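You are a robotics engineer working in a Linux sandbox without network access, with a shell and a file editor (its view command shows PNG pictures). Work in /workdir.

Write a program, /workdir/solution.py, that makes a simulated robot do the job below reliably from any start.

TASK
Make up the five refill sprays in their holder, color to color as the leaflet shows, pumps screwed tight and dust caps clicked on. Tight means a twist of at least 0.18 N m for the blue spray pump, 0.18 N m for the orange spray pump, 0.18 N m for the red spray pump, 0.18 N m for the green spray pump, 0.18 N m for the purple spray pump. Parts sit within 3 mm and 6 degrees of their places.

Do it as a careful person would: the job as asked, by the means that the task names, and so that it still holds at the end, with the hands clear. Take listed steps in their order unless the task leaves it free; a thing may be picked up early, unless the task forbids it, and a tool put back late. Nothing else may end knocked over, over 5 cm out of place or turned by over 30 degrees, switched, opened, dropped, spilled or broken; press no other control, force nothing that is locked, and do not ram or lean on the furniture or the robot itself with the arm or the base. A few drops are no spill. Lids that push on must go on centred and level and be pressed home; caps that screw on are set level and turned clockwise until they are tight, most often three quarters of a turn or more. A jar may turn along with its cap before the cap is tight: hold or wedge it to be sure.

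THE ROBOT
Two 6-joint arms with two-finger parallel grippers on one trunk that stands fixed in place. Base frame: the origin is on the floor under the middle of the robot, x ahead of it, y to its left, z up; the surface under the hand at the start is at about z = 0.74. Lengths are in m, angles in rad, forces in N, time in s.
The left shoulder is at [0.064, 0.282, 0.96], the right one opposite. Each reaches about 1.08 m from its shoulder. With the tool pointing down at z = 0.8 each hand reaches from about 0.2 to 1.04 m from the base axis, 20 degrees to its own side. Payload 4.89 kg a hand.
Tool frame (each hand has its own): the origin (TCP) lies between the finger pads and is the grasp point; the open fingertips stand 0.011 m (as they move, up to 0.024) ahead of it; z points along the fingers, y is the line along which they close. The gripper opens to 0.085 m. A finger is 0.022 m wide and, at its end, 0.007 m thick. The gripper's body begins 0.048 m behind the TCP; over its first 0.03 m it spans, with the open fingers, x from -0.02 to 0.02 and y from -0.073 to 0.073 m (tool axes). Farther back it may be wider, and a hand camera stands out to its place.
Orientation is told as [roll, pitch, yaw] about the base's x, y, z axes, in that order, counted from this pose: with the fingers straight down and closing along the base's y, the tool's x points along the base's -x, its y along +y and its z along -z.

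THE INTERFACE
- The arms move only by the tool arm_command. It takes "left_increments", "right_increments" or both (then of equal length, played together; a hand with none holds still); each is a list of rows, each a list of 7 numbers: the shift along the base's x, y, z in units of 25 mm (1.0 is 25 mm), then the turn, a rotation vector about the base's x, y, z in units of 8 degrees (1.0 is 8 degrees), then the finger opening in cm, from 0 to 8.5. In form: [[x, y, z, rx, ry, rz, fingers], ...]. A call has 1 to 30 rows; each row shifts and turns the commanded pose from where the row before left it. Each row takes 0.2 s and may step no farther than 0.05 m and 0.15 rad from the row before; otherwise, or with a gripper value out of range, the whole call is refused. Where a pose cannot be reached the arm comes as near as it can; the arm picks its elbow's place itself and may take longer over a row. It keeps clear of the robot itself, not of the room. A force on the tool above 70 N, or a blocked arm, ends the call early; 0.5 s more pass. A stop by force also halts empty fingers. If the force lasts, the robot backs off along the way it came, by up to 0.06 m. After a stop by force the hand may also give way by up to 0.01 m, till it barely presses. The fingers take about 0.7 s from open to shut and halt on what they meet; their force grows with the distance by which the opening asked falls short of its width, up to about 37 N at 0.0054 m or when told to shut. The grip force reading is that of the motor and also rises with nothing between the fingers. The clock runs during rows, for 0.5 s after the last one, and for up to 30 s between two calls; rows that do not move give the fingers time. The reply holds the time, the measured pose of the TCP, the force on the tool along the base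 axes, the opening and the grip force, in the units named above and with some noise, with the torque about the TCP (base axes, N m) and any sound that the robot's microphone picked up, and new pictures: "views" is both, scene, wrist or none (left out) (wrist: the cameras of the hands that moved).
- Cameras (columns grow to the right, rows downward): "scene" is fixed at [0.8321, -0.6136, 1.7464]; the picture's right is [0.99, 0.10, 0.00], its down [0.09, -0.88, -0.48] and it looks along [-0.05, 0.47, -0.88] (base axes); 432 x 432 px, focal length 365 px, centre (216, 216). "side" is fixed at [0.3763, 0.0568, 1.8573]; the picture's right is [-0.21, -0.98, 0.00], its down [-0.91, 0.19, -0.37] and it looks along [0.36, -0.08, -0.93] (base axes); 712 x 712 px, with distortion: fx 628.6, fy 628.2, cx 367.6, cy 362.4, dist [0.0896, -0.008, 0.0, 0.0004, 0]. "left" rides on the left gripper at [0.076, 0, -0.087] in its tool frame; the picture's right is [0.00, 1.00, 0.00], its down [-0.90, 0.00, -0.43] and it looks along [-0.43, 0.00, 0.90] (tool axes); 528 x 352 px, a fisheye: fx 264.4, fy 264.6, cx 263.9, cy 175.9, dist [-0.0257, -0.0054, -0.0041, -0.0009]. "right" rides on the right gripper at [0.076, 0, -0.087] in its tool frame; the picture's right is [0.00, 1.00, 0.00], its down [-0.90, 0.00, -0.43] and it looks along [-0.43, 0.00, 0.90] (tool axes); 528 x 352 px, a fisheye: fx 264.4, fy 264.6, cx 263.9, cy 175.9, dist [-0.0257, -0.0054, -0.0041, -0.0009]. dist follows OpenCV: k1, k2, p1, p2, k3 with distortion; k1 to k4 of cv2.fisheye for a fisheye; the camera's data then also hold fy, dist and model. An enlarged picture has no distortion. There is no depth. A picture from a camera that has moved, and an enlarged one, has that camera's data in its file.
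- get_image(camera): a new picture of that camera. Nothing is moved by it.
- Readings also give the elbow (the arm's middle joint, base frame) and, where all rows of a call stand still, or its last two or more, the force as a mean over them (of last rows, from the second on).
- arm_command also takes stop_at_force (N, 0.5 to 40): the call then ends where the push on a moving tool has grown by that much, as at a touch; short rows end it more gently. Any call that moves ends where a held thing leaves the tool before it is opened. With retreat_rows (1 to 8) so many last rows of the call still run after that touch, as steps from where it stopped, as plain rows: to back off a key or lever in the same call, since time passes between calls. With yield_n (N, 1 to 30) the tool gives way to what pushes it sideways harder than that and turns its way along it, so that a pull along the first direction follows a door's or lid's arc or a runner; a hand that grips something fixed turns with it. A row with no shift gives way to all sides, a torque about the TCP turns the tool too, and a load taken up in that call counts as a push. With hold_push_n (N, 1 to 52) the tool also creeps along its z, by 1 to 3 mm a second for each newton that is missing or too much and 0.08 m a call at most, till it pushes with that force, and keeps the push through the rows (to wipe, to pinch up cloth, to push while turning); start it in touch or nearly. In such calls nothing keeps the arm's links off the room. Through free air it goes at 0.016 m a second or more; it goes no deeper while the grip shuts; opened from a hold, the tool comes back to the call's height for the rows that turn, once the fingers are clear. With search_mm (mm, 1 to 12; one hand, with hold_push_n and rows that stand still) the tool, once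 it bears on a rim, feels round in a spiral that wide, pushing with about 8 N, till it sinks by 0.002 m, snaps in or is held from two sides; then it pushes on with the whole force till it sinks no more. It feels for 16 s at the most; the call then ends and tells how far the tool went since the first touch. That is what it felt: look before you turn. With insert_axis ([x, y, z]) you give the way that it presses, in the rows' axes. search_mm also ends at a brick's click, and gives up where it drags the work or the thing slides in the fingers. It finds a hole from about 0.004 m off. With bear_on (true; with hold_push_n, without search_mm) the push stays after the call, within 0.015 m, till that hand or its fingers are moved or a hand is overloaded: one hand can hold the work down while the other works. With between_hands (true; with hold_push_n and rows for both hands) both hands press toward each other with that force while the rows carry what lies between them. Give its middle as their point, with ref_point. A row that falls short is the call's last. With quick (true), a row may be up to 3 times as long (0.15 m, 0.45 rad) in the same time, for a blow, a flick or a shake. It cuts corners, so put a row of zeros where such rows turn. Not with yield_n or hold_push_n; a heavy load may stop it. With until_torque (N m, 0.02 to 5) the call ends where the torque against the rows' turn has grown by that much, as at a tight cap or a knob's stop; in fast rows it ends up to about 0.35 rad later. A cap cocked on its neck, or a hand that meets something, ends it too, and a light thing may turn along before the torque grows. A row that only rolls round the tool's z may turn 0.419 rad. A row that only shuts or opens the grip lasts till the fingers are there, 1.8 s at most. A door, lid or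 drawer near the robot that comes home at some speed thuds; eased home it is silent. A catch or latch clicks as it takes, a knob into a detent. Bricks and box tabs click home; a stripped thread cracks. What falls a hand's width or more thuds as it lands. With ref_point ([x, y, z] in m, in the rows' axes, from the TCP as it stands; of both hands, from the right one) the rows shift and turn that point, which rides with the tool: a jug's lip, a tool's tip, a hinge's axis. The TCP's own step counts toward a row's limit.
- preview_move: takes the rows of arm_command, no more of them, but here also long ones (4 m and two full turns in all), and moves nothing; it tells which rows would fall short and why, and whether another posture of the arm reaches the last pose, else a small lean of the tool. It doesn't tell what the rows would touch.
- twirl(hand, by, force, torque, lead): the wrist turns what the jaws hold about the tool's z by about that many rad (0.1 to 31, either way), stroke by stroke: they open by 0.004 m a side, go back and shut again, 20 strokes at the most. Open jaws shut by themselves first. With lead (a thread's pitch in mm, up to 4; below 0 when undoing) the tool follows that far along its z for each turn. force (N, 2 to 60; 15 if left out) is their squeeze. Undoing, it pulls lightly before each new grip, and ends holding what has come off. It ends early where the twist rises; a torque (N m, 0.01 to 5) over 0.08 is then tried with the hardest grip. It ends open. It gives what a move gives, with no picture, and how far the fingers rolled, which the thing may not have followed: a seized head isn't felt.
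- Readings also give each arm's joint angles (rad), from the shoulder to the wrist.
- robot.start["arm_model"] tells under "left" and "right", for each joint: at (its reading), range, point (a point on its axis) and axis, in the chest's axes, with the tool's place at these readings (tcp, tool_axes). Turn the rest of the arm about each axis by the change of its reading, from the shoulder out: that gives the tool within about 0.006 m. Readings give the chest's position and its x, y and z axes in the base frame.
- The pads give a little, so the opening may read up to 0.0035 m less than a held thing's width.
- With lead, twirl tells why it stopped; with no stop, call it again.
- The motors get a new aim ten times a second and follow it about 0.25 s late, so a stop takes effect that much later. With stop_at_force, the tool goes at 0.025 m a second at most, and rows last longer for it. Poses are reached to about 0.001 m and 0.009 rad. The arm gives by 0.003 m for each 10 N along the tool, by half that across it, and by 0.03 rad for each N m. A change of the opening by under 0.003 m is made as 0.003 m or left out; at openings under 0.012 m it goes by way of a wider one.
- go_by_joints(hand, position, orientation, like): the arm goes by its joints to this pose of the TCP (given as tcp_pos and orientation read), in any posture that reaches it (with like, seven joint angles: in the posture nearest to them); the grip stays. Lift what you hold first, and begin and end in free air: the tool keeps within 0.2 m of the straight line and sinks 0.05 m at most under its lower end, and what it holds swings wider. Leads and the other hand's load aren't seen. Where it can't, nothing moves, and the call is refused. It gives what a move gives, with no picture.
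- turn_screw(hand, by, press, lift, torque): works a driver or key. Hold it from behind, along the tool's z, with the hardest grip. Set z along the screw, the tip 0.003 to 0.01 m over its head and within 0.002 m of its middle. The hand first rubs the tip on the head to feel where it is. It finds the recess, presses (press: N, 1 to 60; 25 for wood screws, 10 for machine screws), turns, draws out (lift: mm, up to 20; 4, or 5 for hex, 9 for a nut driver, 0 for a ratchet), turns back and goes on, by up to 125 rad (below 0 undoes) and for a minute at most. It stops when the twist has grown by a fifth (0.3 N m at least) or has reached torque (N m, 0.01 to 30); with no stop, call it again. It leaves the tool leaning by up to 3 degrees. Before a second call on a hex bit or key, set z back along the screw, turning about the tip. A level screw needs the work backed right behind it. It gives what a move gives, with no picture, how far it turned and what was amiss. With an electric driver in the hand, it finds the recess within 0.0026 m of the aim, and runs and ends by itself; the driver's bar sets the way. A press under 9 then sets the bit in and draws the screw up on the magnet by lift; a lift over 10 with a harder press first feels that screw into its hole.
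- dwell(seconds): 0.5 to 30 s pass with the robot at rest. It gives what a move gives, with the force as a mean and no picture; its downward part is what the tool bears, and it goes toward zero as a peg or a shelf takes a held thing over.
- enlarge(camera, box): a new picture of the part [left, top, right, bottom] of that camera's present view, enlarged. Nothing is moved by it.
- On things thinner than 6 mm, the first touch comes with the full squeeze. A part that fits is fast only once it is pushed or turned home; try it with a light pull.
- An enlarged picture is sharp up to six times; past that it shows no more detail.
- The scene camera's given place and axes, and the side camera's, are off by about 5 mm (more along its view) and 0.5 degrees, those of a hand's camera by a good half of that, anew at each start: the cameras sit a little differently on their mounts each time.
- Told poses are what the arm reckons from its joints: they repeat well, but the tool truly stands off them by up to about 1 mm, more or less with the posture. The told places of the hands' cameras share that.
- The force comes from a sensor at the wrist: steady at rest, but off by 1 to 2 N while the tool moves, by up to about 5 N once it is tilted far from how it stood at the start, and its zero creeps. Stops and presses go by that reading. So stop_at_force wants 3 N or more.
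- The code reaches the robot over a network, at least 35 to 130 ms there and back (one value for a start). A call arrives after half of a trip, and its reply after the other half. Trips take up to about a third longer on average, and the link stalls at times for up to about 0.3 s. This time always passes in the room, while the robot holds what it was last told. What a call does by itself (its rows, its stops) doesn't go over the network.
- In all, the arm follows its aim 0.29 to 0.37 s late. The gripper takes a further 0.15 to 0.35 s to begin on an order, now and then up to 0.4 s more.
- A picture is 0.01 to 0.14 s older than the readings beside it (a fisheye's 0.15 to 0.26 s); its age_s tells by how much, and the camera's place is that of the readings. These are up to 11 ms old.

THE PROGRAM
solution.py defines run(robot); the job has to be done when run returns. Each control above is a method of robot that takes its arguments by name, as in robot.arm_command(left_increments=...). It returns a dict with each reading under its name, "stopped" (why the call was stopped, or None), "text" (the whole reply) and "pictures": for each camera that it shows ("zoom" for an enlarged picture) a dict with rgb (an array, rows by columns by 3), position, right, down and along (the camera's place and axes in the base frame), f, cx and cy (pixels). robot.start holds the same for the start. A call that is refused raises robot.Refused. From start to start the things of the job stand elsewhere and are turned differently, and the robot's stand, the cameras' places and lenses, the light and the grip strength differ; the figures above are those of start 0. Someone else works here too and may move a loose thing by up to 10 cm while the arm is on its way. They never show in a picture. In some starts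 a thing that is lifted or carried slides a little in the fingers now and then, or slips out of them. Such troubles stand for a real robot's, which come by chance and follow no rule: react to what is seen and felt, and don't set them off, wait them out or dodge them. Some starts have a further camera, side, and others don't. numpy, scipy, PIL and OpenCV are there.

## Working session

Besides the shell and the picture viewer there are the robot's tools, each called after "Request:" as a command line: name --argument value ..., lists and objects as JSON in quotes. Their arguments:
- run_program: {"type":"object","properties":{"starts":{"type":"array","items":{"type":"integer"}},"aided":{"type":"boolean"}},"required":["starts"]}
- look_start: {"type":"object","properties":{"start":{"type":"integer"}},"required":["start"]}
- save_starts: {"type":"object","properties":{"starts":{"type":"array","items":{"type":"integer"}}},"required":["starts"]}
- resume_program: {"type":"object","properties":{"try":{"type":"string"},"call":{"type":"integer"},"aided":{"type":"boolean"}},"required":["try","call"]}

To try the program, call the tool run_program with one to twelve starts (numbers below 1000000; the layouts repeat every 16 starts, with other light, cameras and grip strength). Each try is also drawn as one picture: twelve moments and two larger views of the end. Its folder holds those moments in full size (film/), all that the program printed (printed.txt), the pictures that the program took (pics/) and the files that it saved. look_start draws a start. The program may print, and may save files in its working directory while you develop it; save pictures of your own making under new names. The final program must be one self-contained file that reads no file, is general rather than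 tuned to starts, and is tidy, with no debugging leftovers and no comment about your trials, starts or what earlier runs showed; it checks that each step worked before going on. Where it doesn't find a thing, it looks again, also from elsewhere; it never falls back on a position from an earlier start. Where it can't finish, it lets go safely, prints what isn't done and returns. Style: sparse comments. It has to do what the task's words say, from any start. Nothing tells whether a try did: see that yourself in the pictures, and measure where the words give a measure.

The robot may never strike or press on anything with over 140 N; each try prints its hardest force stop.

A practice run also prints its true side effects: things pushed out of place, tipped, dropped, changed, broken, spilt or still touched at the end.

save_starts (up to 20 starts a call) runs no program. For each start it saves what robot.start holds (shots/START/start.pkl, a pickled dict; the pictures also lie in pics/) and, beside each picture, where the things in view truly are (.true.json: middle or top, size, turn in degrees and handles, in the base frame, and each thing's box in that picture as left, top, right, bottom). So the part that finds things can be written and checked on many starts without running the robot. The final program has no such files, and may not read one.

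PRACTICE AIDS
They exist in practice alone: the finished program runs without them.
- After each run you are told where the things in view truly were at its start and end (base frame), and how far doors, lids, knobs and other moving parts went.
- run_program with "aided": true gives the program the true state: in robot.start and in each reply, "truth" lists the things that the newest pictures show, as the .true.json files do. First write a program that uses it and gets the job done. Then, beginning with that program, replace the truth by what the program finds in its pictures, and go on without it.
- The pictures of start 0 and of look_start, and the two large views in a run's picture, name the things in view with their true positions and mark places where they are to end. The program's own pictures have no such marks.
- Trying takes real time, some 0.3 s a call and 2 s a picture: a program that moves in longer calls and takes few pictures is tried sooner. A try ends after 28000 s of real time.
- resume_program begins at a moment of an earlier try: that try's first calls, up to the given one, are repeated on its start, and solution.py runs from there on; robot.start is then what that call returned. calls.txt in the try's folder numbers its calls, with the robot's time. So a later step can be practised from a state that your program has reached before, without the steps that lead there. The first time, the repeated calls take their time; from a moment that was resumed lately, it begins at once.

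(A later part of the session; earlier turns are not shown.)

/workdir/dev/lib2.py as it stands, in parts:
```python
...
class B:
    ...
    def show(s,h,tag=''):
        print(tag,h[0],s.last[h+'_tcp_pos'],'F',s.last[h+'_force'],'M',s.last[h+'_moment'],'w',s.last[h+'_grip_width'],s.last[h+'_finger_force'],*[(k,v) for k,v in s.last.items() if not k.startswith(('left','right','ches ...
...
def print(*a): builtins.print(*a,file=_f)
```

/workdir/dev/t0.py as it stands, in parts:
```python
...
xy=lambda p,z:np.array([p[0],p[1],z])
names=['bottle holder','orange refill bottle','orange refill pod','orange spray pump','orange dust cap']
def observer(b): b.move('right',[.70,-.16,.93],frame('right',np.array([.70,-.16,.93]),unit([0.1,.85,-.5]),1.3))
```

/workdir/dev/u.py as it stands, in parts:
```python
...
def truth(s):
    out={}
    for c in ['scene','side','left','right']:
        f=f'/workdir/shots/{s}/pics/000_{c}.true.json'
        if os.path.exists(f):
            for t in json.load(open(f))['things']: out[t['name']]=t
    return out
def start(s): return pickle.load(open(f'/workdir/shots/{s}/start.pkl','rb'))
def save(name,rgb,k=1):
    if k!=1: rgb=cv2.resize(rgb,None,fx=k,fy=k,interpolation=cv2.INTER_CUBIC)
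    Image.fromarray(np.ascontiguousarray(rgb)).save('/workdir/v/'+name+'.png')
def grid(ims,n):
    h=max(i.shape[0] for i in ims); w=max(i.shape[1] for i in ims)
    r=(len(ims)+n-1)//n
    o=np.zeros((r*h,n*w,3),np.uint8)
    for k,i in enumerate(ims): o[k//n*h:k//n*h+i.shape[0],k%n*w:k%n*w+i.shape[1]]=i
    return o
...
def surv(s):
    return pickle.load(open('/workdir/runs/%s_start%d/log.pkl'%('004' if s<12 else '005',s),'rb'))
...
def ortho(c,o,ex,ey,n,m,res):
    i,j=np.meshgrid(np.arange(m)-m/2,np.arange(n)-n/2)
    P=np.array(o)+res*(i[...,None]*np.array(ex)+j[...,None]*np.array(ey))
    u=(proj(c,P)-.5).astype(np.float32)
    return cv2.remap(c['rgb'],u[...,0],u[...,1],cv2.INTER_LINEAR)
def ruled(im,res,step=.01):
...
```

View /workdir/v/a.png

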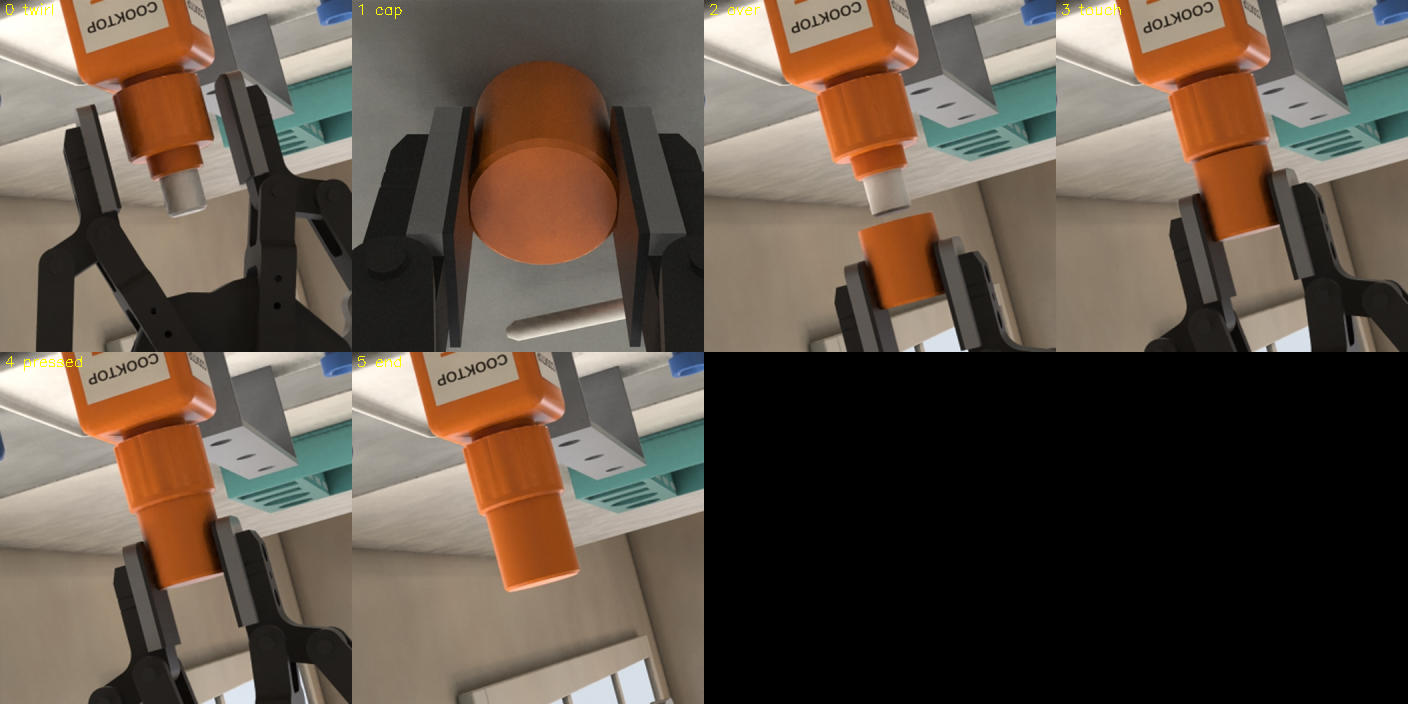

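```bash
mkdir -p /workdir/src; cd /workdir/src; cat > 10_geometry.py <<'E'
"""Make up five refill sprays: bottles into the holder, then pods, pumps and dust caps."""
import itertools

import cv2
import numpy as np
from scipy.spatial.transform import Rotation

COLOURS = ("blue", "orange", "red", "green", "purple")
KINDS = ("bottle", "pod", "pump", "cap")
SIDES = {"left": 1, "right": -1}
X, Y, UP = np.eye(3)
TABLE = 0.74


class Trouble(Exception):
    """A step did not go as planned."""


# ---------------------------------------------------------------- geometry

def norm(v):
    return np.linalg.norm(v, axis=-1)


def unit(v):
    v = np.asarray(v, float)
    return v / (norm(v)[..., None] + 1e-12)


def pose(position=(0, 0, 0), turn=(0, 0, 0)):
    T = np.eye(4)
    T[:3, :3] = Rotation.from_rotvec(turn).as_matrix()
    T[:3, 3] = position
    return T


def frame(position, z, x):
    """The pose with this z axis whose x axis is as near to x as can be."""
    z = unit(z)
    y = unit(np.cross(z, x))
    return np.vstack([np.column_stack([np.cross(y, z), y, z, position]), [0, 0, 0, 1]])


def shifted(T, by):
    T = T.copy()
    T[:3, 3] += by
    return T


def apply(T, points):
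    return np.asarray(points) @ T[:3, :3].T + T[:3, 3]


inverse = np.linalg.inv


def rotation_between(A, B):
    return Rotation.from_matrix(B[:3, :3] @ A[:3, :3].T).as_rotvec()


def level(angle):
    return np.array([np.cos(angle), np.sin(angle), 0.0])


def heading(v):
    return np.arctan2(v[1], v[0])


def tilt(v):
    return np.arccos(np.clip(v[2], -1, 1))


class Solids:
    """A set of boxes, each cut down to a cylinder about its z axis.

    A row of size holds the three half sides and the cylinder's radius.
    """

    def __init__(self, T=(), size=()):
        self.T = np.reshape(T, (-1, 4, 4))
        self.size = np.reshape(size, (-1, 4))

    def __len__(self):
        return len(self.size)

    def __add__(self, other):
        return Solids(np.concatenate([self.T, other.T]), np.concatenate([self.size, other.size]))

    def __getitem__(self, index):
        return Solids(self.T[index], self.size[index])

    def at(self, T):
        return Solids(T @ self.T, self.size)

    def grown(self, by):
        return Solids(self.T, self.size + by)

    def local(self, points):
        return (points[None] - self.T[:, None, :3, 3]) @ self.T[:, :3, :3]

    def gaps(self, points):
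        """Signed distance of each point from each solid."""
        p = np.abs(self.local(points))
        x, y, z = (p[..., i] - self.size[:, i, None] for i in range(3))
        side = np.hypot(np.maximum(x, 0), np.maximum(y, 0)) + np.minimum(np.maximum(x, y), 0)
        side = np.maximum(side, np.hypot(p[..., 0], p[..., 1]) - self.size[:, 3, None])
        return np.hypot(np.maximum(side, 0), np.maximum(z, 0)) + np.minimum(np.maximum(side, z), 0)

    def near(self, point, reach):
        return self[self.gaps(point[None])[:, 0] < reach]

    def hits(self, eye, rays):
        """Where each ray enters each solid, in lengths of the ray; inf where it misses."""
        o, d = self.local(eye[None]), rays[None] @ self.T[:, :3, :3] + 1e-12
        edge = np.sign(d) * self.size[:, None, :3]
        a = d[..., 0] ** 2 + d[..., 1] ** 2
        b = o[..., 0] * d[..., 0] + o[..., 1] * d[..., 1]
        square = b * b - a * (o[..., 0] ** 2 + o[..., 1] ** 2 - self.size[:, 3, None] ** 2)
        root = np.sqrt(np.maximum(square, 0))
        enter = np.maximum(((-edge - o) / d).max(-1), (-b - root) / a)
        leave = np.minimum(((edge - o) / d).min(-1), (-b + root) / a)
        return np.where((square > 0) & (enter < leave) & (enter > 0), enter, np.inf)

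    def first_hit(self, eye, rays):
        """The nearest of these hits for each ray."""
        aim = unit(unit(rays).mean(0))
        spread = np.arccos(np.clip((unit(rays) @ aim).min(), -1, 1))
        to = self.T[:, :3, 3] - eye
        bulk = norm(self.size[:, :3]) / norm(to)
        off = np.arccos(np.clip(unit(to) @ aim, -1, 1)) - np.arcsin(np.minimum(bulk, 1))
        return self[(off < spread) | (bulk >= 1)].hits(eye, rays).min(0, initial=np.inf)

    def skin(self, spacing):
        """Points all over the surfaces."""
        found = []
        for T, size in zip(self.T, self.size):
            ticks = [np.linspace(-h, h, int(np.ceil(2 * h / spacing)) + 1) for h in size[:3]]
            p = np.stack(np.meshgrid(*ticks), -1).reshape(-1, 3)
            p = p[(np.abs(p) > size[:3] - 1e-9).any(1)]
            p[:, :2] *= np.minimum(1, size[3] / (norm(p[:, :2]) + 1e-12))[:, None]
            found.append(apply(T, p))
        return np.concatenate(found)


def join(solids):
    return sum(solids, Solids())


def box(low, high):
    low, high = np.array(low, float), np.array(high, float)
    return Solids(pose((low + high) / 2), [*np.abs(high - low) / 2, 9])


def drum(radius, z0, z1, x=0.0, y=0.0):
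    return Solids(pose((x, y, (z0 + z1) / 2)), [radius, radius, (z1 - z0) / 2, radius])


def bar(a, b, half_x, half_y, radius=9, across=X):
    a, b = np.array(a, float), np.array(b, float)
    return Solids(frame((a + b) / 2, b - a, across), [half_x, half_y, norm(b - a) / 2, radius])


def rod(a, b, radius):
    return bar(a, b, radius, radius, radius, across=(0.31, 0.53, 0.79))
E
cat > 20_models.py <<'E'


# ---------------------------------------------------------------- the things of the job
# An edge sample is a row of five vectors: point, direction, the normals of the two faces that
# meet there, and flags (shows as a crease, can be an outline, belongs to a coloured face).

def lathe(profile, sides=40):
    """Edge samples of a turned body.

    The profile lists (z, half width, corner radius, crease, coloured) from bottom to top.
    """
    profile = np.array(profile, float)
    angle = (np.arange(sides) + 0.5) * 2 * np.pi / sides
    out = np.stack([np.cos(angle), np.sin(angle), 0 * angle], 1)
    rings = np.array([np.sign(out) * (half - corner) + out * corner + z * UP
                      for z, half, corner, _, _ in profile])
    along = np.roll(rings, -1, 1) - rings
    rise = rings[1:] - rings[:-1]
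    normals = unit(np.cross(along[1:] + along[:-1], rise + np.roll(rise, -1, 1)))
    rows = []
    for k, (_, _, _, crease, coloured) in enumerate(profile[:-1]):
        for i in range(sides):
            if k and (i % 2 or norm(along[k, i]) > 0.0015):
                convex = normals[k - 1, i] @ rise[k, i] < 0
                count = int(norm(along[k, i]) / 0.004) + 1
                for t in (np.arange(count) + 0.5) / count:
                    rows.append([rings[k, i] + t * along[k, i], unit(along[k, i]), normals[k - 1, i],
                                 normals[k, i], (crease, convex, coloured * profile[k - 1, 4])])
            count = int(round(rise[k, i, 2] / 0.003))
            for t in (np.arange(count) + 0.5) / max(count, 1):
                rows.append([rings[k, i] + t * rise[k, i], unit(rise[k, i]), normals[k, i - 1],
                             normals[k, i], (0, 1, coloured)])
    return np.array(rows, float)


def turned(*profile):
    return lathe([(z, r, r, crease, coloured) for z, r, crease, coloured in profile])


def rectangle(T, half_x, half_y, spacing):
    """Edge samples of a rectangle drawn on the face whose normal is the z axis of T."""
    corners = apply(T, np.array([[-1, -1, 0], [1, -1, 0], [1, 1, 0], [-1, 1, 0]]) * [half_x, half_y, 0])
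    rows = []
    for a, b in zip(corners, np.roll(corners, -1, 0)):
        count = max(2, int(norm(b - a) / spacing))
        for t in (np.arange(count) + 1) / (count + 1):
            rows.append([a + t * (b - a), unit(b - a), T[:3, 2], T[:3, 2], (1, 0, 0)])
    return np.array(rows, float)


class Shape:
    def __init__(self, edges, coloured=Solids(), plain=Solids()):
        self.edges = np.concatenate(edges)
        self.coloured, self.plain = coloured, plain
        self.solids = coloured + plain
        self.points = self.solids.skin(0.007 if self.solids.size[:, :3].max() < 0.06 else 0.05)


def bottle_shape(D):
    body = lathe([(-0.049, 0.001, 0.001, 0, 1), (-0.049, D['b_foot'], 0.003, 0, 1), (D['b_z0'], D['b_half'], D['b_corner'], 0, 1),
                  (D['b_z1'], D['b_half'], D['b_corner'], 0, 1), (D['b_z2'], D['b_top'], D['b_corner'], 0, 1), (D['b_z3'], D['n_r'], D['n_r'], 0, 1)], 24)
    neck = turned((D['b_z3'], D['n_r'], 0, 1), (0.049, D['n_r'], 1, 1), (0.049, D['n_in'], 1, 1), (0.045, D['n_in'], 0, 1))
    faces = [frame(0.021 * level(a) + D['l_z'] * UP, level(a), UP) for a in np.arange(4) * np.pi / 2]
    labels = [rectangle(T, D['l_h'], D['l_w'], 0.004) for T in faces]
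    solid = Solids(pose((0, 0, -0.0095)), [0.021, 0.021, 0.0395, 0.0278]) + drum(0.012, 0.03, 0.049)
    return Shape([body, neck, *labels], solid,
                 join(box((-D['l_h'], -D['l_w'], -0.001), (D['l_h'], D['l_w'], 0.0001)).at(T) for T in faces))


def pod_shape(D):
    edges = turned((-0.0185, 0.003, 0, 1), (-0.0185, D['p_body'], 1, 1), (D['p_z'], D['p_body'], 0, 1), (D['p_z'], D['p_r'], 1, 1),
                   (0.0185, D['p_r'], 1, 1), (0.0185, D['p_fun'], 1, 1), (D['p_hz'], D['p_hole'], 1, 1), (D['p_hz'] - 0.001, D['p_hole'], 0, 1))
    return Shape([edges], drum(D['p_body'], -0.0185, D['p_z']) + drum(D['p_r'], D['p_z'], 0.0185))


def pump_shape(D):
    collar = turned((D['u_z0'] + 0.001, D['u_in'], 0, 1), (D['u_z0'], D['u_in'], 1, 1), (D['u_z0'], D['u_r'], 1, 1), (D['u_z1'], D['u_r'], 1, 1),
                    (D['u_z1'], D['u_boss'], 0, 1), (D['u_z2'], D['u_boss'], 1, 1), (D['u_z2'], D['u_act'], 1, 0), (D['u_z3'], D['u_act'], 0, 0), (D['u_z3'], 0.001, 0, 0))
    tube = turned((D['u_tip'], 0.0002, 0, 0), (D['u_tip'] + 0.0006, D['u_tube'] * .7, 0, 0), (D['u_tip'] + 0.002, D['u_tube'], 0, 0), (D['u_z0'], D['u_tube'], 0, 0))
    return Shape([collar, tube], drum(D['u_r'], D['u_z0'], D['u_z1']) + drum(D['u_boss'], D['u_z1'], D['u_z2']),
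                 drum(D['u_act'], D['u_z2'], D['u_z3']) + drum(D['u_tube'], D['u_tip'], D['u_z0']))


def cap_shape(D):
    edges = turned((-0.013, D['c_in'], 0, 1), (-0.014, D['c_in'], 1, 1), (-0.014, D['c_r'], 1, 1), (D['c_z'], D['c_r'], 0, 1), (0.014, D['c_top'], 1, 1), (0.014, 0.001, 0, 1))
    return Shape([edges], drum(D['c_r'], -0.014, 0.014))


def holder_shape(D):
    edges = [rectangle(pose(), D['h_x'], D['h_y'], 0.012)]
    for i in range(-2, 3):
        edges.append(rectangle(pose((i * D['pitch'], D['k_y'], 0)), D['k_h'], D['k_h'], 0.007))
        edges.append(rectangle(pose((i * D['pitch'], D['t_y'], D['t_z'])), D['t_w'], D['t_h'], 0.005))
    return Shape(edges, plain=box((-0.175, -0.045, -0.04), (0.175, 0.045, 0)))


D = dict(b_foot=.020, b_z0=-.047, b_half=.021, b_corner=.004, b_z1=.027, b_z2=.031, b_top=.018, b_z3=.034, n_r=.0118, n_in=.0095, l_z=.0, l_h=.016, l_w=.0155,
         p_body=.0083, p_z=.0095, p_r=.0115, p_fun=.0085, p_hz=.011, p_hole=.003,
         u_z0=.007, u_in=.013, u_r=.0153, u_z1=.031, u_boss=.0095, u_z2=.039, u_act=.007, u_z3=.053, u_tip=-.053, u_tube=.002,
         c_in=.012, c_r=.0135, c_z=.013, c_top=.0125,
         h_x=.175, h_y=.045, pitch=.068, k_y=.008, k_h=.022, t_y=-.031, t_z=0., t_w=.025, t_h=.0095)
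MAKE = dict(bottle=bottle_shape, pod=pod_shape, pump=pump_shape, cap=cap_shape, holder=holder_shape)
SHAPES = {k: f(D) for k, f in MAKE.items()}
E
cat > 30_view.py <<'E'


# ---------------------------------------------------------------- pictures

HUES = {"red": (-14, 10.5, 0.38), "orange": (10.5, 42, 0.48), "green": (85, 135, 0.24),
        "blue": (205, 232, 0.36), "purple": (250, 292, 0.27)}


class Camera:
    """What is known of a hand camera: its place on the tool and its colour cast."""

    def __init__(self, picture, tool):
        self.lens = picture
        self.told = inverse(tool) @ frame(picture["position"], picture["along"], picture["right"])
        self.error = np.eye(4)
        self.gains = np.ones(3)

    def at(self, tool):
        return tool @ self.told @ self.error

    def pixel(self, tool, points):
        """Where points lie in the fisheye picture."""
        p, lens = apply(inverse(self.at(tool)), points), self.lens
        off = norm(p[..., :2]) + 1e-9
        angle = np.arctan2(off, p[..., 2])
        bent = angle * (1 + sum(k * np.minimum(angle, 1.3) ** (2 * i + 2) for i, k in enumerate(lens["dist"])))
        return p[..., :2] * (lens["f"] * bent / off)[..., None] + [lens["cx"], lens["cy"]]


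class View:
    """An undistorted picture from a hand camera."""

    def __init__(self, picture, camera, robot_solids):
        self.rgb, self.camera, self.robot = picture["rgb"], camera, robot_solids
        self.told = frame(picture["position"], picture["along"], picture["right"])
        self.f, self.centre = picture["f"], np.array([picture["cx"], picture["cy"]]) - 0.5
        self.size = np.array(self.rgb.shape[1::-1])
        self.smooth = cv2.GaussianBlur(self.rgb, (0, 0), 0.8)
        self.masks = None

    @property
    def T(self):
        return self.told @ self.camera.error

    @property
    def eye(self):
        return self.T[:3, 3]

    def project(self, points):
        T = self.T
        p = (points - T[:3, 3]) @ T[:3, :3]
        return self.f * p[..., :2] / np.maximum(p[..., 2:], 1e-3) + self.centre

    def rays(self, pixels):
        return np.column_stack([(pixels - self.centre) / self.f, np.ones(len(pixels))]) @ self.T[:3, :3].T

    def inside(self, pixels, margin=2):
        return ((pixels > margin) & (pixels < self.size - 1 - margin)).all(-1)

    def sees(self, points, solids, slack=0.003):
        seen = self.inside(self.project(points))
        if seen.any():
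            rays = points[seen] - self.eye
            seen[seen] = (solids + self.robot).first_hit(self.eye, rays) > 1 - slack / norm(rays)
        return seen

    def scale(self, point):
        """Pixels to a metre at this point."""
        return self.f / max((point - self.eye) @ self.T[:3, 2], 0.02)

    def mask(self, colour):
        if self.masks is None:
            hue, purity, value = cv2.split(cv2.cvtColor(
                (self.smooth * self.camera.gains).astype(np.float32), cv2.COLOR_RGB2HSV))
            hue = (hue + 30) % 360 - 30
            self.masks = {name: np.uint8(255) * ((hue > low) & (hue <= high) & (purity > least) & (purity * value > 9))
                          for name, (low, high, least) in HUES.items()}
        return self.masks[colour]


def sample(image, pixels):
    """The image's values at these pixels, in any array shape."""
    count = pixels[..., 0].size
    flat = np.resize(pixels.reshape(-1, 2), (-(-count // 256), 256, 2)).astype(np.float32)
    values = cv2.remap(image, flat, None, cv2.INTER_LINEAR, borderMode=cv2.BORDER_REPLICATE)
    return values.reshape(-1, *image.shape[2:])[:count].reshape(pixels.shape[:-1] + image.shape[2:]).astype(np.float32)


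def visible_edges(view, shape, T, others):
    """Indices of the edge samples that show, their normals in the picture, and which are outline."""
    point, along, first, second, flags = shape.edges.transpose(1, 0, 2)
    to_eye = unit(apply(inverse(T), view.eye) - point)
    a, b = (first * to_eye).sum(1), (second * to_eye).sum(1)
    outline = (a * b < 0) & (flags[:, 1] > 0)
    index = np.flatnonzero(outline | ((flags[:, 0] > 0) & (a > 0.08) & (b > 0.08)))
    world = apply(T, point[index])
    seen = view.sees(world, shape.solids.grown(-0.0006).at(T) + others, 0.001)
    index, world = index[seen], world[seen]
    pixel = view.project(world)
    step = view.project(world + 1e-4 * along[index] @ T[:3, :3].T) - pixel
    out = view.project(world + 1e-4 * (first + second)[index] @ T[:3, :3].T) - pixel
    normal = unit(step[:, ::-1] * [1, -1])
    normal *= np.where((normal * out).sum(1) < 0, -1, 1)[:, None]
    return index, pixel, normal, outline[index]


def find_edges(image, pixel, normal, reach, falling=False):
    """How far along each normal the nearest clear edge lies, and its strength."""
    stride = max(0.6, reach / 12)
    steps = np.arange(-14, 15) * stride
    side = normal[:, ::-1] * [1, -1]
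    spots = (pixel[:, None, None] + steps[:, None, None] * normal[:, None, None]
             + np.array([-1.5, 0, 1.5])[:, None] * side[:, None, None])
    profile = sample(image, spots).mean(2)
    change = profile[:, :-2] - profile[:, 2:]
    change = np.maximum(change, 0) if falling else norm(change)
    before, here, after = change[:, :-2], change[:, 1:-1], change[:, 2:]
    peaks = here * (here >= before) * (here >= after)
    best = (np.sqrt(peaks) * np.exp(-0.7 * (steps[2:-2] / reach) ** 2)).argmax(1)
    before, here, after, peak = (v[np.arange(len(best)), best] for v in (before, here, after, peaks))
    fine = np.clip(0.5 * (after - before) / (2 * here - before - after + 1e-6), -0.5, 0.5)
    return steps[best + 2] + fine * stride, peak


def match_edges(view, shape, T, others, reach, colour=None):
    """Pair a shape's edges with the picture's; with a colour, only its outline with that colour's.

    Gives the samples' indices, normals, found pixels and weights, and the picture's scale.
    """
    index, pixel, normal, outline = visible_edges(view, shape, T, others)
    scale = view.scale(T[:3, 3])
    if colour and len(index):
        keep = outline & (shape.edges[index, 4, 2] > 0)
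        beyond = view.rays(pixel + normal * max(0.0015 * scale, 1.5))
        keep &= np.isinf(shape.solids.at(T).first_hit(view.eye, beyond))
        index, pixel, normal = index[keep], pixel[keep], normal[keep]
    if not len(index):
        return index, normal, pixel, np.zeros(0), scale
    image = view.mask(colour) if colour else view.smooth
    offset, strength = find_edges(image, pixel, normal, max(reach * scale, 1.5), falling=bool(colour))
    weight = np.clip((strength - 3) / 12, 0, 1)
    return index, normal, pixel + offset[:, None] * normal, weight, scale


def solve(residuals, weights, width, prior, start):
    """One robust Gauss-Newton step; prior gives each parameter's spread about zero."""
    r = residuals(start)
    J = np.stack([(residuals(start + 1e-5 * e) - r) / 1e-5 for e in np.eye(len(start))], 1)
    step = np.zeros(len(start))
    for _ in range(4):
        w = weights / (1 + ((r + J @ step) / width) ** 2) ** 2 / (4 * width ** 2)
        step = -np.linalg.solve((J.T * w) @ J + np.diag(prior ** -2.0), (J.T * w) @ r + start / prior ** 2)
    return start + step


def fit(shape, T0, views, others, stages, spread, colour=None, axes=np.eye(4)):
    """Move a shape from T0 onto the edges that the views show.

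    Each stage is a search reach; those over 2 mm go by colour where one is given. Spread says how
    far the pose may shift along and turn about the given axes. Returns the pose and the share
    of its edges that were found.
    """
    def moved(x):
        T = pose(turn=axes[:3, :3] @ x[3:]) @ T0
        T[:3, 3] = T0[:3, 3] + axes[:3, :3] @ x[:3]
        return T

    x, support = np.zeros(6), 0.0
    for reach in stages:
        pairs = [(view, *match_edges(view, shape, moved(x), others, reach, colour if reach > 0.002 else None))
                 for view in views]
        weights = np.concatenate([p[4] for p in pairs] + [np.zeros(0)])
        if weights.sum() < 6:
            return moved(x), 0.0

        def residuals(x):
            T = moved(x)
            return np.concatenate([((view.project(apply(T, shape.edges[index, 0])) - found) * normal).sum(1) / scale
                                   for view, index, normal, found, _, scale in pairs])

        pixel = np.concatenate([np.full(len(p[1]), 1 / p[5]) for p in pairs])
        x = solve(residuals, weights, np.maximum(0.35 * reach, 0.5 * pixel), np.asarray(spread, float), x)
        support = np.mean(np.sqrt(weights) * (np.abs(residuals(x)) < np.maximum(0.0005, 0.9 * pixel)))
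    return moved(x), support


def calibrate(camera, views, shape, T0):
    """Correct the camera's place on the tool, so that all its views agree about one shape."""
    x = np.zeros(12)
    prior = np.array([0.003] * 3 + [0.005] * 3 + [0.02, 0.02, 0.0007, 0.003, 0.003, 0.05])

    def place(x):
        camera.error = pose(x[:3], x[3:6])
        return T0 @ pose(x[6:9], x[9:])

    for reach in (0.007, 0.005, 0.003, 0.002, 0.001, 0.0007):
        T = place(x)
        pairs = [(view, *match_edges(view, shape, T, Solids(), reach)) for view in views]

        def residuals(x):
            T = place(x)
            return np.concatenate([((view.project(apply(T, shape.edges[index, 0])) - found) * normal).sum(1) / scale
                                   for view, index, normal, found, _, scale in pairs])

        x = solve(residuals, np.concatenate([p[4] for p in pairs]), 0.35 * reach, prior, x)
    return place(x), np.mean(np.abs(residuals(x)) < 0.0006)
E
cat > 15_robot_model.py <<'E'


# ---------------------------------------------------------------- the robot's build

TOOL_DOWN = np.diag([-1.0, 1.0, -1.0, 1.0])
UPPER_ARM, FOREARM, OFFSET, WRIST, TOOL = 0.425, 0.392, 0.134, 0.1, 0.2421


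def arm_base(hand):
    return np.array([0.06, 0.42 * SIDES[hand], 0.96])


def wrist_axes(hand, position, z):
    """The wrist's centre from the arm's base, the arm's plane, and the fifth joint's axis."""
    wrist = position - TOOL * z - arm_base(hand)
    out = level(heading(wrist) + SIDES[hand] * np.arcsin(min(1, OFFSET / norm(wrist[:2]))))
    across = np.array([-out[1], out[0], 0])
    return wrist, out, across, unit(np.cross(z, across))


def rolled(hand, position, z, roll):
    """The tool's pose for a reading of the last joint."""
    axis = wrist_axes(hand, position, z)[3]
    return frame(position, z, -np.cos(roll) * axis - np.sin(roll) * np.cross(axis, z))


def joints(hand, T):
    """The six joint angles, and the places of shoulder, elbow, forearm's end and wrist."""
    x, z = T[:3, 0], T[:3, 2]
    wrist, out, across, axis = wrist_axes(hand, T[:3, 3], z)
    end = wrist - WRIST * axis
    reach = end @ out
    bend = np.arccos(np.clip((reach ** 2 + end[2] ** 2 - UPPER_ARM ** 2 - FOREARM ** 2)
                             / (2 * UPPER_ARM * FOREARM), -1, 1))
    lift = np.arctan2(reach, end[2]) - np.arctan2(FOREARM * np.sin(bend), UPPER_ARM + FOREARM * np.cos(bend))
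    angles = np.array([heading(out), lift, bend, lift + bend + np.arctan2(axis[2], axis @ out),
                       np.arccos(z @ across), np.arctan2(-x @ np.cross(axis, z), -x @ axis)])
    elbow = UPPER_ARM * (np.sin(lift) * out + np.cos(lift) * UP)
    inward = -SIDES[hand] * across
    return angles, arm_base(hand) + np.array([0 * UP, elbow, reach * out + end[2] * UP, wrist]), inward, axis


def in_reach(angles):
    low = (-1.3, -1.5, 0.22, -0.9, 0.42, -2.95)
    high = (1.3, 1.85, 2.6, 4.4, np.pi - 0.42, 2.95)
    return bool(np.all(angles > low) and np.all(angles < high))


def links(hand, T):
    """The arm as capsules: two ends and a radius each."""
    _, (shoulder, elbow, end, wrist), inward, axis = joints(hand, T)
    z, upper = T[:3, 2], 0.138 * inward
    return [(shoulder + upper, elbow + upper, 0.062), (elbow + upper, elbow, 0.062), (elbow, end, 0.048),
            (end - 0.02 * inward, end + OFFSET * inward, 0.043), (wrist - 0.125 * axis, wrist, 0.043),
            (wrist - 0.025 * z, wrist + 0.1 * z, 0.043)]


def fingertip(width):
    """How far the fingertips stand ahead of the TCP at this opening."""
    return np.sqrt(0.0575 ** 2 - (width / 2 - 0.0057) ** 2) - 0.033


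def fingers(width):
    u, tip = width / 2, fingertip(width)
    pieces = [((u + 0.00375, tip), (u + 0.00375, tip - 0.0375), 0.011, 0.00375),
              ((u + 0.008, tip - 0.005), (u + 0.0255, tip - 0.049), 0.0115, 0.006),
              ((u + 0.0075, tip - 0.039), (0.0132, -0.0775), 0.0195, 0.0065),
              ((u + 0.0255, tip - 0.046), (0.056 + u / 4, -0.068), 0.0135, 0.007),
              ((0.057 + u / 4, -0.058), (0.04 + u / 4, -0.1), 0.0135, 0.008)]
    return join(bar((0, s * a[0], a[1]), (0, s * b[0], b[1]), wide, thick)
                for a, b, wide, thick in pieces for s in (1, -1))


PALM = (box((-0.02, -0.04, -0.09), (0.02, 0.04, -0.062)) + drum(0.039, -0.16, -0.08)
        + bar((0.076, 0, -0.087), (0.093, 0, -0.123), 0.021, 0.021)
        + bar((0.08, 0, -0.115), (0.03, 0, -0.14), 0.008, 0.012)
        + box((-0.065, -0.02, -0.135), (-0.03, 0.02, -0.09)))


def hand_solids(T, width):
    return (fingers(width) + PALM).at(T)


def arm_solids(hand, T, width):
    rods = [rod(a - r * unit(b - a), b + r * unit(b - a), r) for a, b, r in links(hand, T)]
    return hand_solids(T, width) + join(rods)
E
cat > ../dev/load.py <<'E'
import glob,sys
sys.path.insert(0,'/workdir/dev')
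from u import *
for _f in sorted(glob.glob('/workdir/src/*.py')): exec(compile(open(_f).read(),_f,'exec'))
def P4(pr):
    T=np.eye(4); T[:3,3]=pr[0]; T[:3,:3]=pr[1]; return T
def cams(s):
    st=start(s); out={}
    for h in SIDES:
        T=np.eye(4); T[:3,:3]=Rotation.from_euler('xyz',st[h+'_orientation']).as_matrix(); T=T@TOOL_DOWN; T[:3,3]=st[h+'_tcp_pos']
        out[h]=Camera(st['pictures'][h],T)
    return out
def mkview(e,C):
    T=P4(e['pose']); v=View(e,C[e['hand']],fingers(e['w']).grown(.002).at(T)); v.hand=e['hand']; v.tag=e['tag']; v.tool=T; return v
def overlay(view,items,k=1,others=Solids()):
    im=cv2.resize(view.rgb,None,fx=k,fy=k,interpolation=cv2.INTER_CUBIC)
    for shape,T in items:
        idx,px,n,o=visible_edges(view,shape,T,others)
        for p,oo in zip(px,o):
            q=(p+.5)*k-.5
            cv2.circle(im,(int(round(q[0]*8)),int(round(q[1]*8))),8,(0,255,255) if oo else (255,255,0),-1,cv2.LINE_AA,3)
    return im
def wire(im,view,S,k=1,col=(255,0,255)):
    for T,sz in zip(S.T,S.size):
        if sz[3]<1:
            a=np.linspace(0,2*np.pi,17); ring=np.stack([np.clip(np.cos(a)*sz[3],-sz[0],sz[0]),np.clip(np.sin(a)*sz[3],-sz[1],sz[1]),0*a],1)
        else: ring=np.array([[-1,-1,0],[1,-1,0],[1,1,0],[-1,1,0],[-1,-1,0]])*sz[:3]
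        W=[apply(T,ring+s*sz[2]*UP) for s in(-1,1)]
        if min(((w-view.eye)@view.T[:3,2]).min() for w in W)<.01: continue
        A,B=[np.clip(((view.project(w)+.5)*k-.5),-9e3,9e3).round().astype(np.int32) for w in W]
        cv2.polylines(im,[A,B],False,col,1)
        for i in range(0,len(A)-1,max(1,len(A)//4)): cv2.line(im,tuple(map(int,A[i])),tuple(map(int,B[i])),col,1)
    return im
E
cd ../dev; cat > c1.py <<'E'
from load import *
import time
for s in range(16):
    C=cams(s); L=surv(s); t=truth(s)['bottle holder']; T0=pose((*t['centre'][:2],.78),np.radians(t['yaw'])*UP)
    o=''
    for h in SIDES:
        V=[mkview(e,C) for e in L if e['tag']=='holder' and e['hand']==h]
        t0=time.time(); T,q=calibrate(C[h],V,SHAPES['holder'],T0); E=C[h].error
        o+='%s q%.2f e%s r%s dT%s %.2f | '%(h[0],q,np.round(E[:3,3]*1e3,1),np.round(np.degrees(rotation_between(np.eye(4),E)),2),np.round((T-T0)[:3,3]*1e3,1),np.degrees(rotation_between(T0,T)[2]))
        if s==14 and h=='left': save('a',grid([overlay(v,[(SHAPES['holder'],T)],1.4) for v in V],2))
    print(s,o.replace('  ',' ').replace('[ ','['))
print(time.time()-t0)
E
python c1.py
```

```text
0 l q0.96 e[-2. -2.1 -2. ] r[-0.01 -0.08 0.16] dT[0.6 -0.5 0.1] 0.28 | r q0.94 e[1.7 0.8 1.6] r[0.36 0.01 -0.02] dT[-0.2 -0.2 -1. ] 0.05 | 
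1 l q0.93 e[-2.  0.1 -5.7] r[0.08 -0.01 0.26] dT[0.7 0.9 2.2] -0.08 | r q0.95 e[-1. -0.2 -1.4] r[0.03 -0.13 -0.19] dT[0.4 -0. -0.1] -0.25 | 
2 l q0.95 e[0.8 1.2 1.5] r[-0.16 0.13 0.18] dT[1.3 0. 1.2] 0.08 | r q0.97 e[2.2 -0.6 3. ] r[-0.  0.21 0.06] dT[-0.1 -0.9 -0.6] -0.09 | 
3 l q0.95 e[-1.6 -0.7 -3.4] r[0.14 -0.05 -0.2 ] dT[0.6 -0.7 0.5] 0.36 | r q0.94 e[-1.7 0.2 2.7] r[-0.08 -0.3 -0.13] dT[0.4 -0.5 -0.8] 0.31 | 
4 l q0.86 e[1.5 -1.  0.4] r[0.12 0.17 -0.08] dT[1. 1.1 0.2] -0.32 | r q0.96 e[1.6 2.8 -4.4] r[-0.06 0.11 -0.18] dT[0.8 -0.3 -0.8] 0.06 | 
5 l q0.92 e[0.9 0.1 0.1] r[-0.26 -0.06 0.11] dT[-0.3 0.2 1.2] -0.52 | r q0.94 e[-0.4 -4.1 2.3] r[0.12 0.11 0.06] dT[0.9 0.2 -0.4] -0.13 | 
6 l q0.89 e[2.3 0.3 3.9] r[0.25 0.01 0.03] dT[0.1 -0.3 0.8] 0.50 | r q0.96 e[3.7 -1.7 -1.4] r[0.16 -0.01 0.08] dT[0.3 1.1 -0.5] 0.49 | 
7 l q0.92 e[-0.6 -0.6 2.1] r[0.56 0.02 -0.11] dT[0.9 0.9 0.7] 0.04 | r q0.97 e[-0.6 2.7 2.1] r[-0.08 0.1  0.03] dT[1.2 -0.5 -0.7] -0.02 | 
8 l q0.96 e[2.7 -2.6 1.3] r[0.19 0.11 -0.1 ] dT[-0.4 -0.3 0.1] 0.05 | r q0.92 e[1.8 1.6 0.7] r[-0.21 -0.24 -0.18] dT[0.6 -0.2 -1.1] -0.10 | 
9 l q0.95 e[1.1 0.4 -3.5] r[-0.06 -0.09 -0.03] dT[1.9 0.8 1.4] 0.56 | r q0.92 e[-2.3 0.3 1.3] r[0.33 0.08 0.02] dT[0.3 -0.1 -0.2] 0.44 | 
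10 l q0.90 e[-2.2 -0.  2.1] r[0.39 -0.04 0.09] dT[-0.7 0.5 0.3] -0.72 | r q0.91 e[-1.6 -2.6 2.5] r[0.13 -0.08 0.22] dT[0.2 -0. -0.4] -0.63 | 
11 l q0.98 e[0. -0.9 -1.7] r[-0.14 -0.16 -0.19] dT[1.4 -0.1 0.3] 0.12 | r q0.95 e[1.2 -0.1 -3.2] r[0.33 -0.38 -0.24] dT[0.3 0.1 -0.3] 0.29 | 
12 l q0.90 e[0.4 -0.1 2.7] r[0.19 -0.01 -0.03] dT[0.6 -1.  0.4] 0.21 | r q0.90 e[2.5 2.1 2.3] r[-0.23 -0.44 0.08] dT[-0.2 -0.9 -1.4] 0.23 | 
13 l q0.88 e[-2.4 4.2 -2.7] r[-0.02 -0.22 -0.12] dT[0. 1.5 0.4] 0.38 | r q0.92 e[-0.8 -1.2 2.8] r[-0.12 0.14 -0.01] dT[-0.2 -0.1 -0.9] 0.17 | 
14 l q0.90 e[1. 2.1 1.1] r[-0.05 0.2 -0.05] dT[0.7 -0.1 1.1] 0.20 | r q0.96 e[-0.3 -1.3 5.9] r[0.39 -0.05 -0.09] dT[0.7 -0.8 -1.2] 0.39 | 
15 l q0.97 e[2.5 0.6 -1.5] r[0.3 -0.3  0.08] dT[0.9 -0.1 1.5] 0.90 | r q0.89 e[-1.9 -0.7 -0. ] r[-0.  0.02 -0.11] dT[0.2 -0.3 -0.7] 0.67 | 
0.055591583251953125
```

View /workdir/v/a.png

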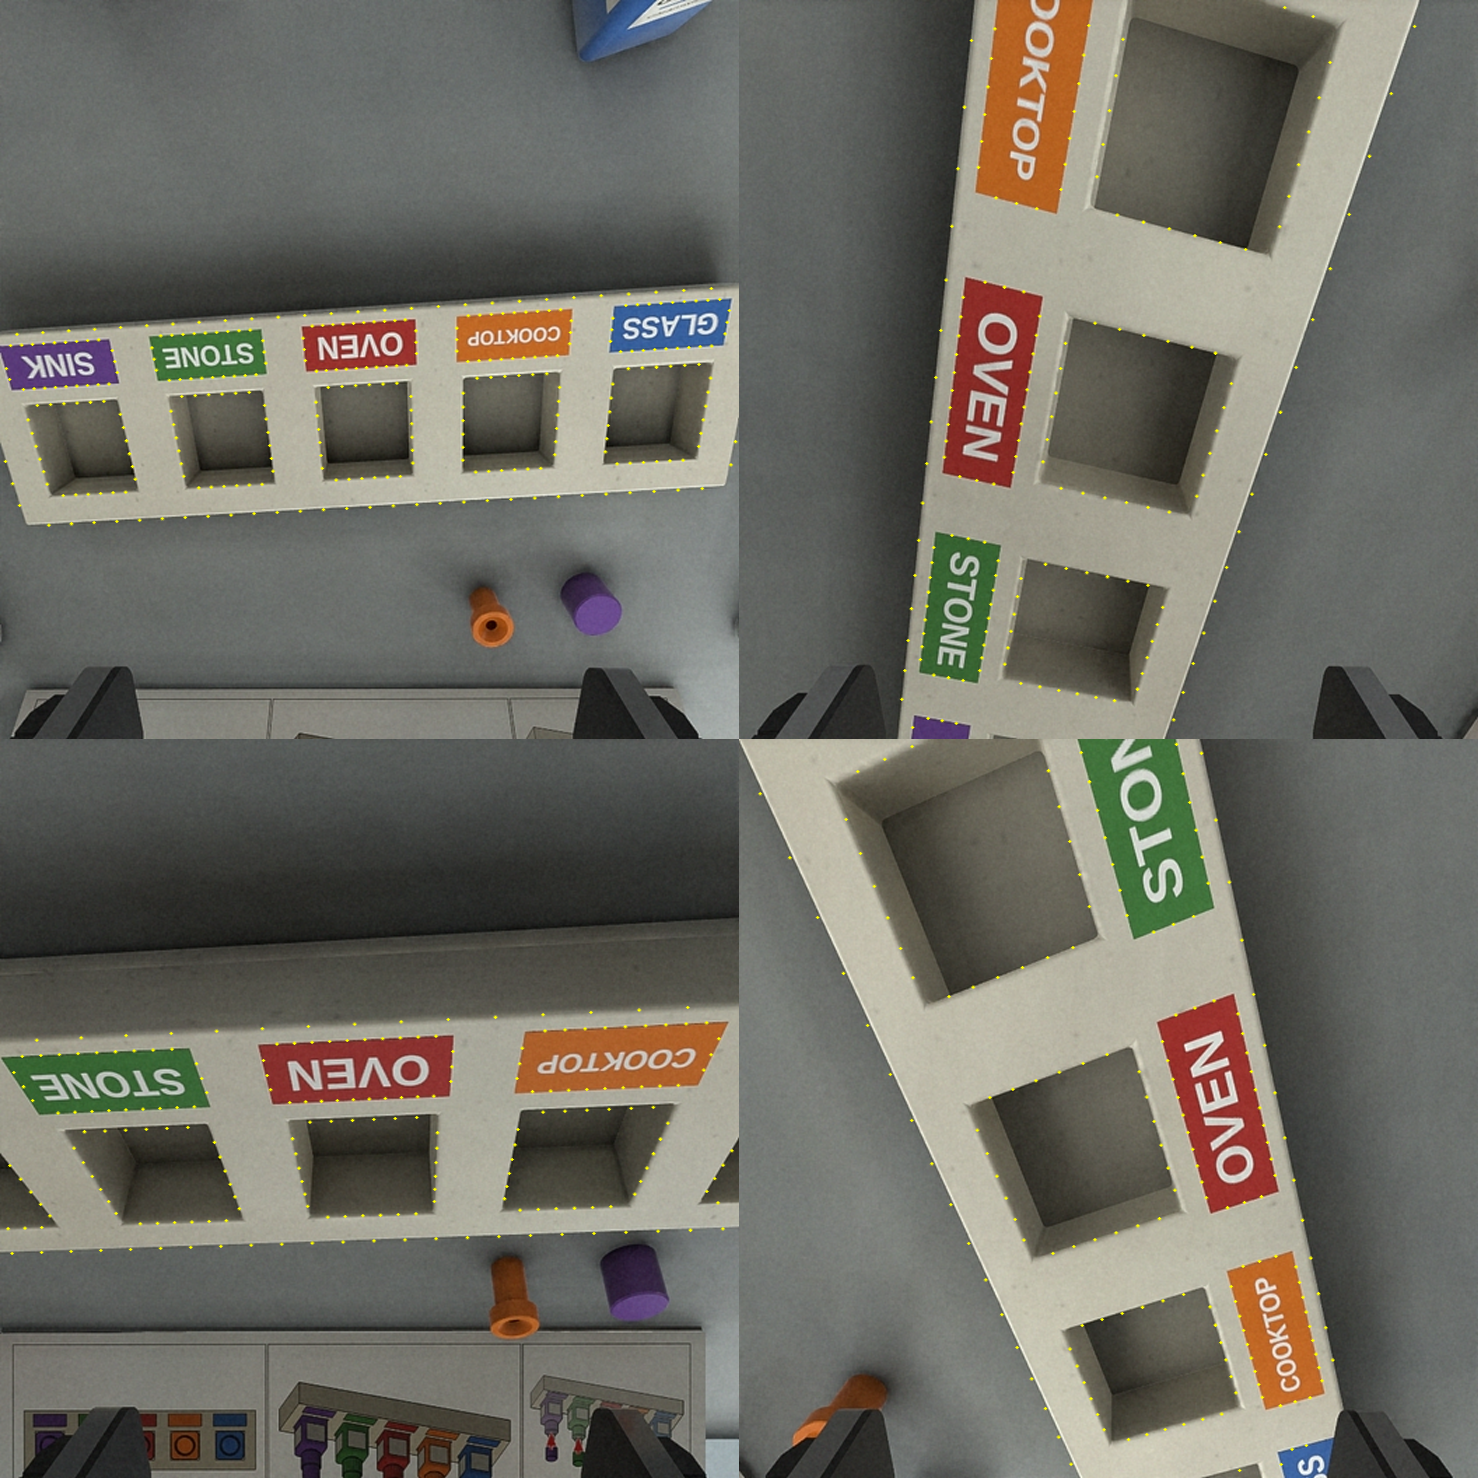

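```bash
cd /workdir/dev; cat > dims.py <<'E'
from load import *
def fitdims(kind,sets,keys,reaches,fixed=None):
    # sets: list of dict(views,T,prior(6),cam(optional))
    for reach in reaches:
        sh=MAKE[kind](D); E=[]
        for k in keys:
            d=dict(D); d[k]+=1e-6; e=MAKE[kind](d).edges
            E.append((e[:,0]-sh.edges[:,0])/1e-6 if len(e)==len(sh.edges) else 0*sh.edges[:,0])
        E=np.array(E); H=np.eye(len(keys))/.002**2; g=np.zeros(len(keys)); allr=[]
        for S in sets:
            pairs=[(v,*match_edges(v,sh,S['T'],Solids(),reach)) for v in S['views']]
            cam=S.get('cam'); e0=cam.error.copy() if cam else None; n=12 if cam else 6
            def res(x):
                T=pose(turn=x[3:6])@S['T']; T[:3,3]=S['T'][:3,3]+x[:3]
                if cam: cam.error=e0@pose(x[6:9],x[9:12])
                P=sh.edges[:,0]+np.tensordot(x[n:],E,1)
                return np.concatenate([((v.project(apply(T,P[i]))-f)*nn).sum(1)/sc for v,i,nn,f,_,sc in pairs]),T
            x=np.zeros(n+len(keys)); r=res(x)[0]; J=np.stack([(res(1e-6*e)[0]-r)/1e-6 for e in np.eye(len(x))],1)
            wd=.35*reach; w=np.concatenate([p[4] for p in pairs])/(1+(r/wd)**2)**2/wd**2
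            A=(J.T*w)@J; A[:n,:n]+=np.diag(np.array(S['prior'],float)**-2); b=(J.T*w)@r
            K=np.linalg.solve(A[:n,:n],np.column_stack([A[:n,n:],b[:n]]))
            H+=A[n:,n:]-A[n:,:n]@K[:,:-1]; g+=b[n:]-A[n:,:n]@K[:,-1]; S['K']=K; S['res']=res; S['n']=n; allr.append(r); res(x)
            S['apply']=(e0,cam)
        d=-np.linalg.solve(H,g)
        for S in sets:
            x=-(S['K'][:,-1]+S['K'][:,:-1]@d); T=pose(turn=x[3:6])@S['T']; T[:3,3]=S['T'][:3,3]+x[:3]; S['T']=T
            e0,cam=S['apply']
            if cam: cam.error=e0@pose(x[6:9],x[9:12])
        for k,v in zip(keys,d): D[k]+=v
    r=np.concatenate(allr); print(kind,'med',np.round(np.median(np.abs(r))*1e3,3),{k:round(D[k]*1e3,2) for k in keys})
    SHAPES[kind]=MAKE[kind](D)
def calibrated(s):
    C=cams(s); L=surv(s); t=truth(s)['bottle holder']; T0=pose((*t['centre'][:2],.78),np.radians(t['yaw'])*UP); out={}
    for h in SIDES:
        V=[mkview(e,C) for e in L if e['tag']=='holder' and e['hand']==h]
        out[h]=V,calibrate(C[h],V,SHAPES['holder'],T0)[0]
    return C,out
if __name__=='__main__':
    sets=[]
    for s in range(0,16,2):
        C,o=calibrated(s)
        for h in SIDES: sets.append(dict(views=o[h][0],T=o[h][1],cam=C[h],prior=[.01,.01,.002,.003,.003,.05]+[.003]*3+[.005]*3))
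    fitdims('holder',sets,['h_x','h_y','k_y','k_h','t_y','t_z','t_w','t_h'],[.0012]*4+[.0008]*4)
    sh=SHAPES['holder']; G={}
    for S in sets:
        for v in S['views']:
            i,n,f,w,sc=match_edges(v,sh,S['T'],Solids(),.0012); r=((v.project(apply(S['T'],sh.edges[i,0]))-f)*n).sum(1)/sc; P=sh.edges[i,0]
            g=np.where((np.abs(P[:,1])>.043)|(np.abs(P[:,0])>.17),'out',np.where(P[:,1]<-.018,'lab','poc'))
            for k in set(g): G.setdefault(k,[]).extend(np.abs(r[g==k]))
    print({k:np.round(np.percentile(v,[50,75,90])*1e3,2) for k,v in G.items()})
    v=sets[2]['views'][3]; T=sets[2]['T']; c=dict(position=v.eye,right=v.T[:3,0],down=v.T[:3,1],along=v.T[:3,2],f=v.f,cx=v.centre[0]+.5,cy=v.centre[1]+.5,rgb=v.rgb)
    ims=[]
    for v in (sets[2]['views'][1],sets[2]['views'][3]):
        c=dict(position=v.eye,right=v.T[:3,0],down=v.T[:3,1],along=v.T[:3,2],f=v.f,cx=v.centre[0]+.5,cy=v.centre[1]+.5,rgb=v.rgb)
        ims.append(ruled(ortho(c,T[:3,3],T[:3,0],-T[:3,1],660,560,.00015),.00015,.005))
    save('a',grid(ims,2))
E
python dims.py
```

```text
holder med 0.089 {'h_x': np.float64(174.64), 'h_y': np.float64(44.73), 'k_y': np.float64(8.08), 'k_h': np.float64(22.17), 't_y': np.float64(-30.65), 't_z': np.float64(0.29), 't_w': np.float64(25.0), 't_h': np.float64(9.5)}
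{np.str_('lab'): array([0.06, 0.12, 0.22]), np.str_('out'): array([0.08, 0.18, 0.32]), np.str_('poc'): array([0.16, 0.3 , 0.48])}
```

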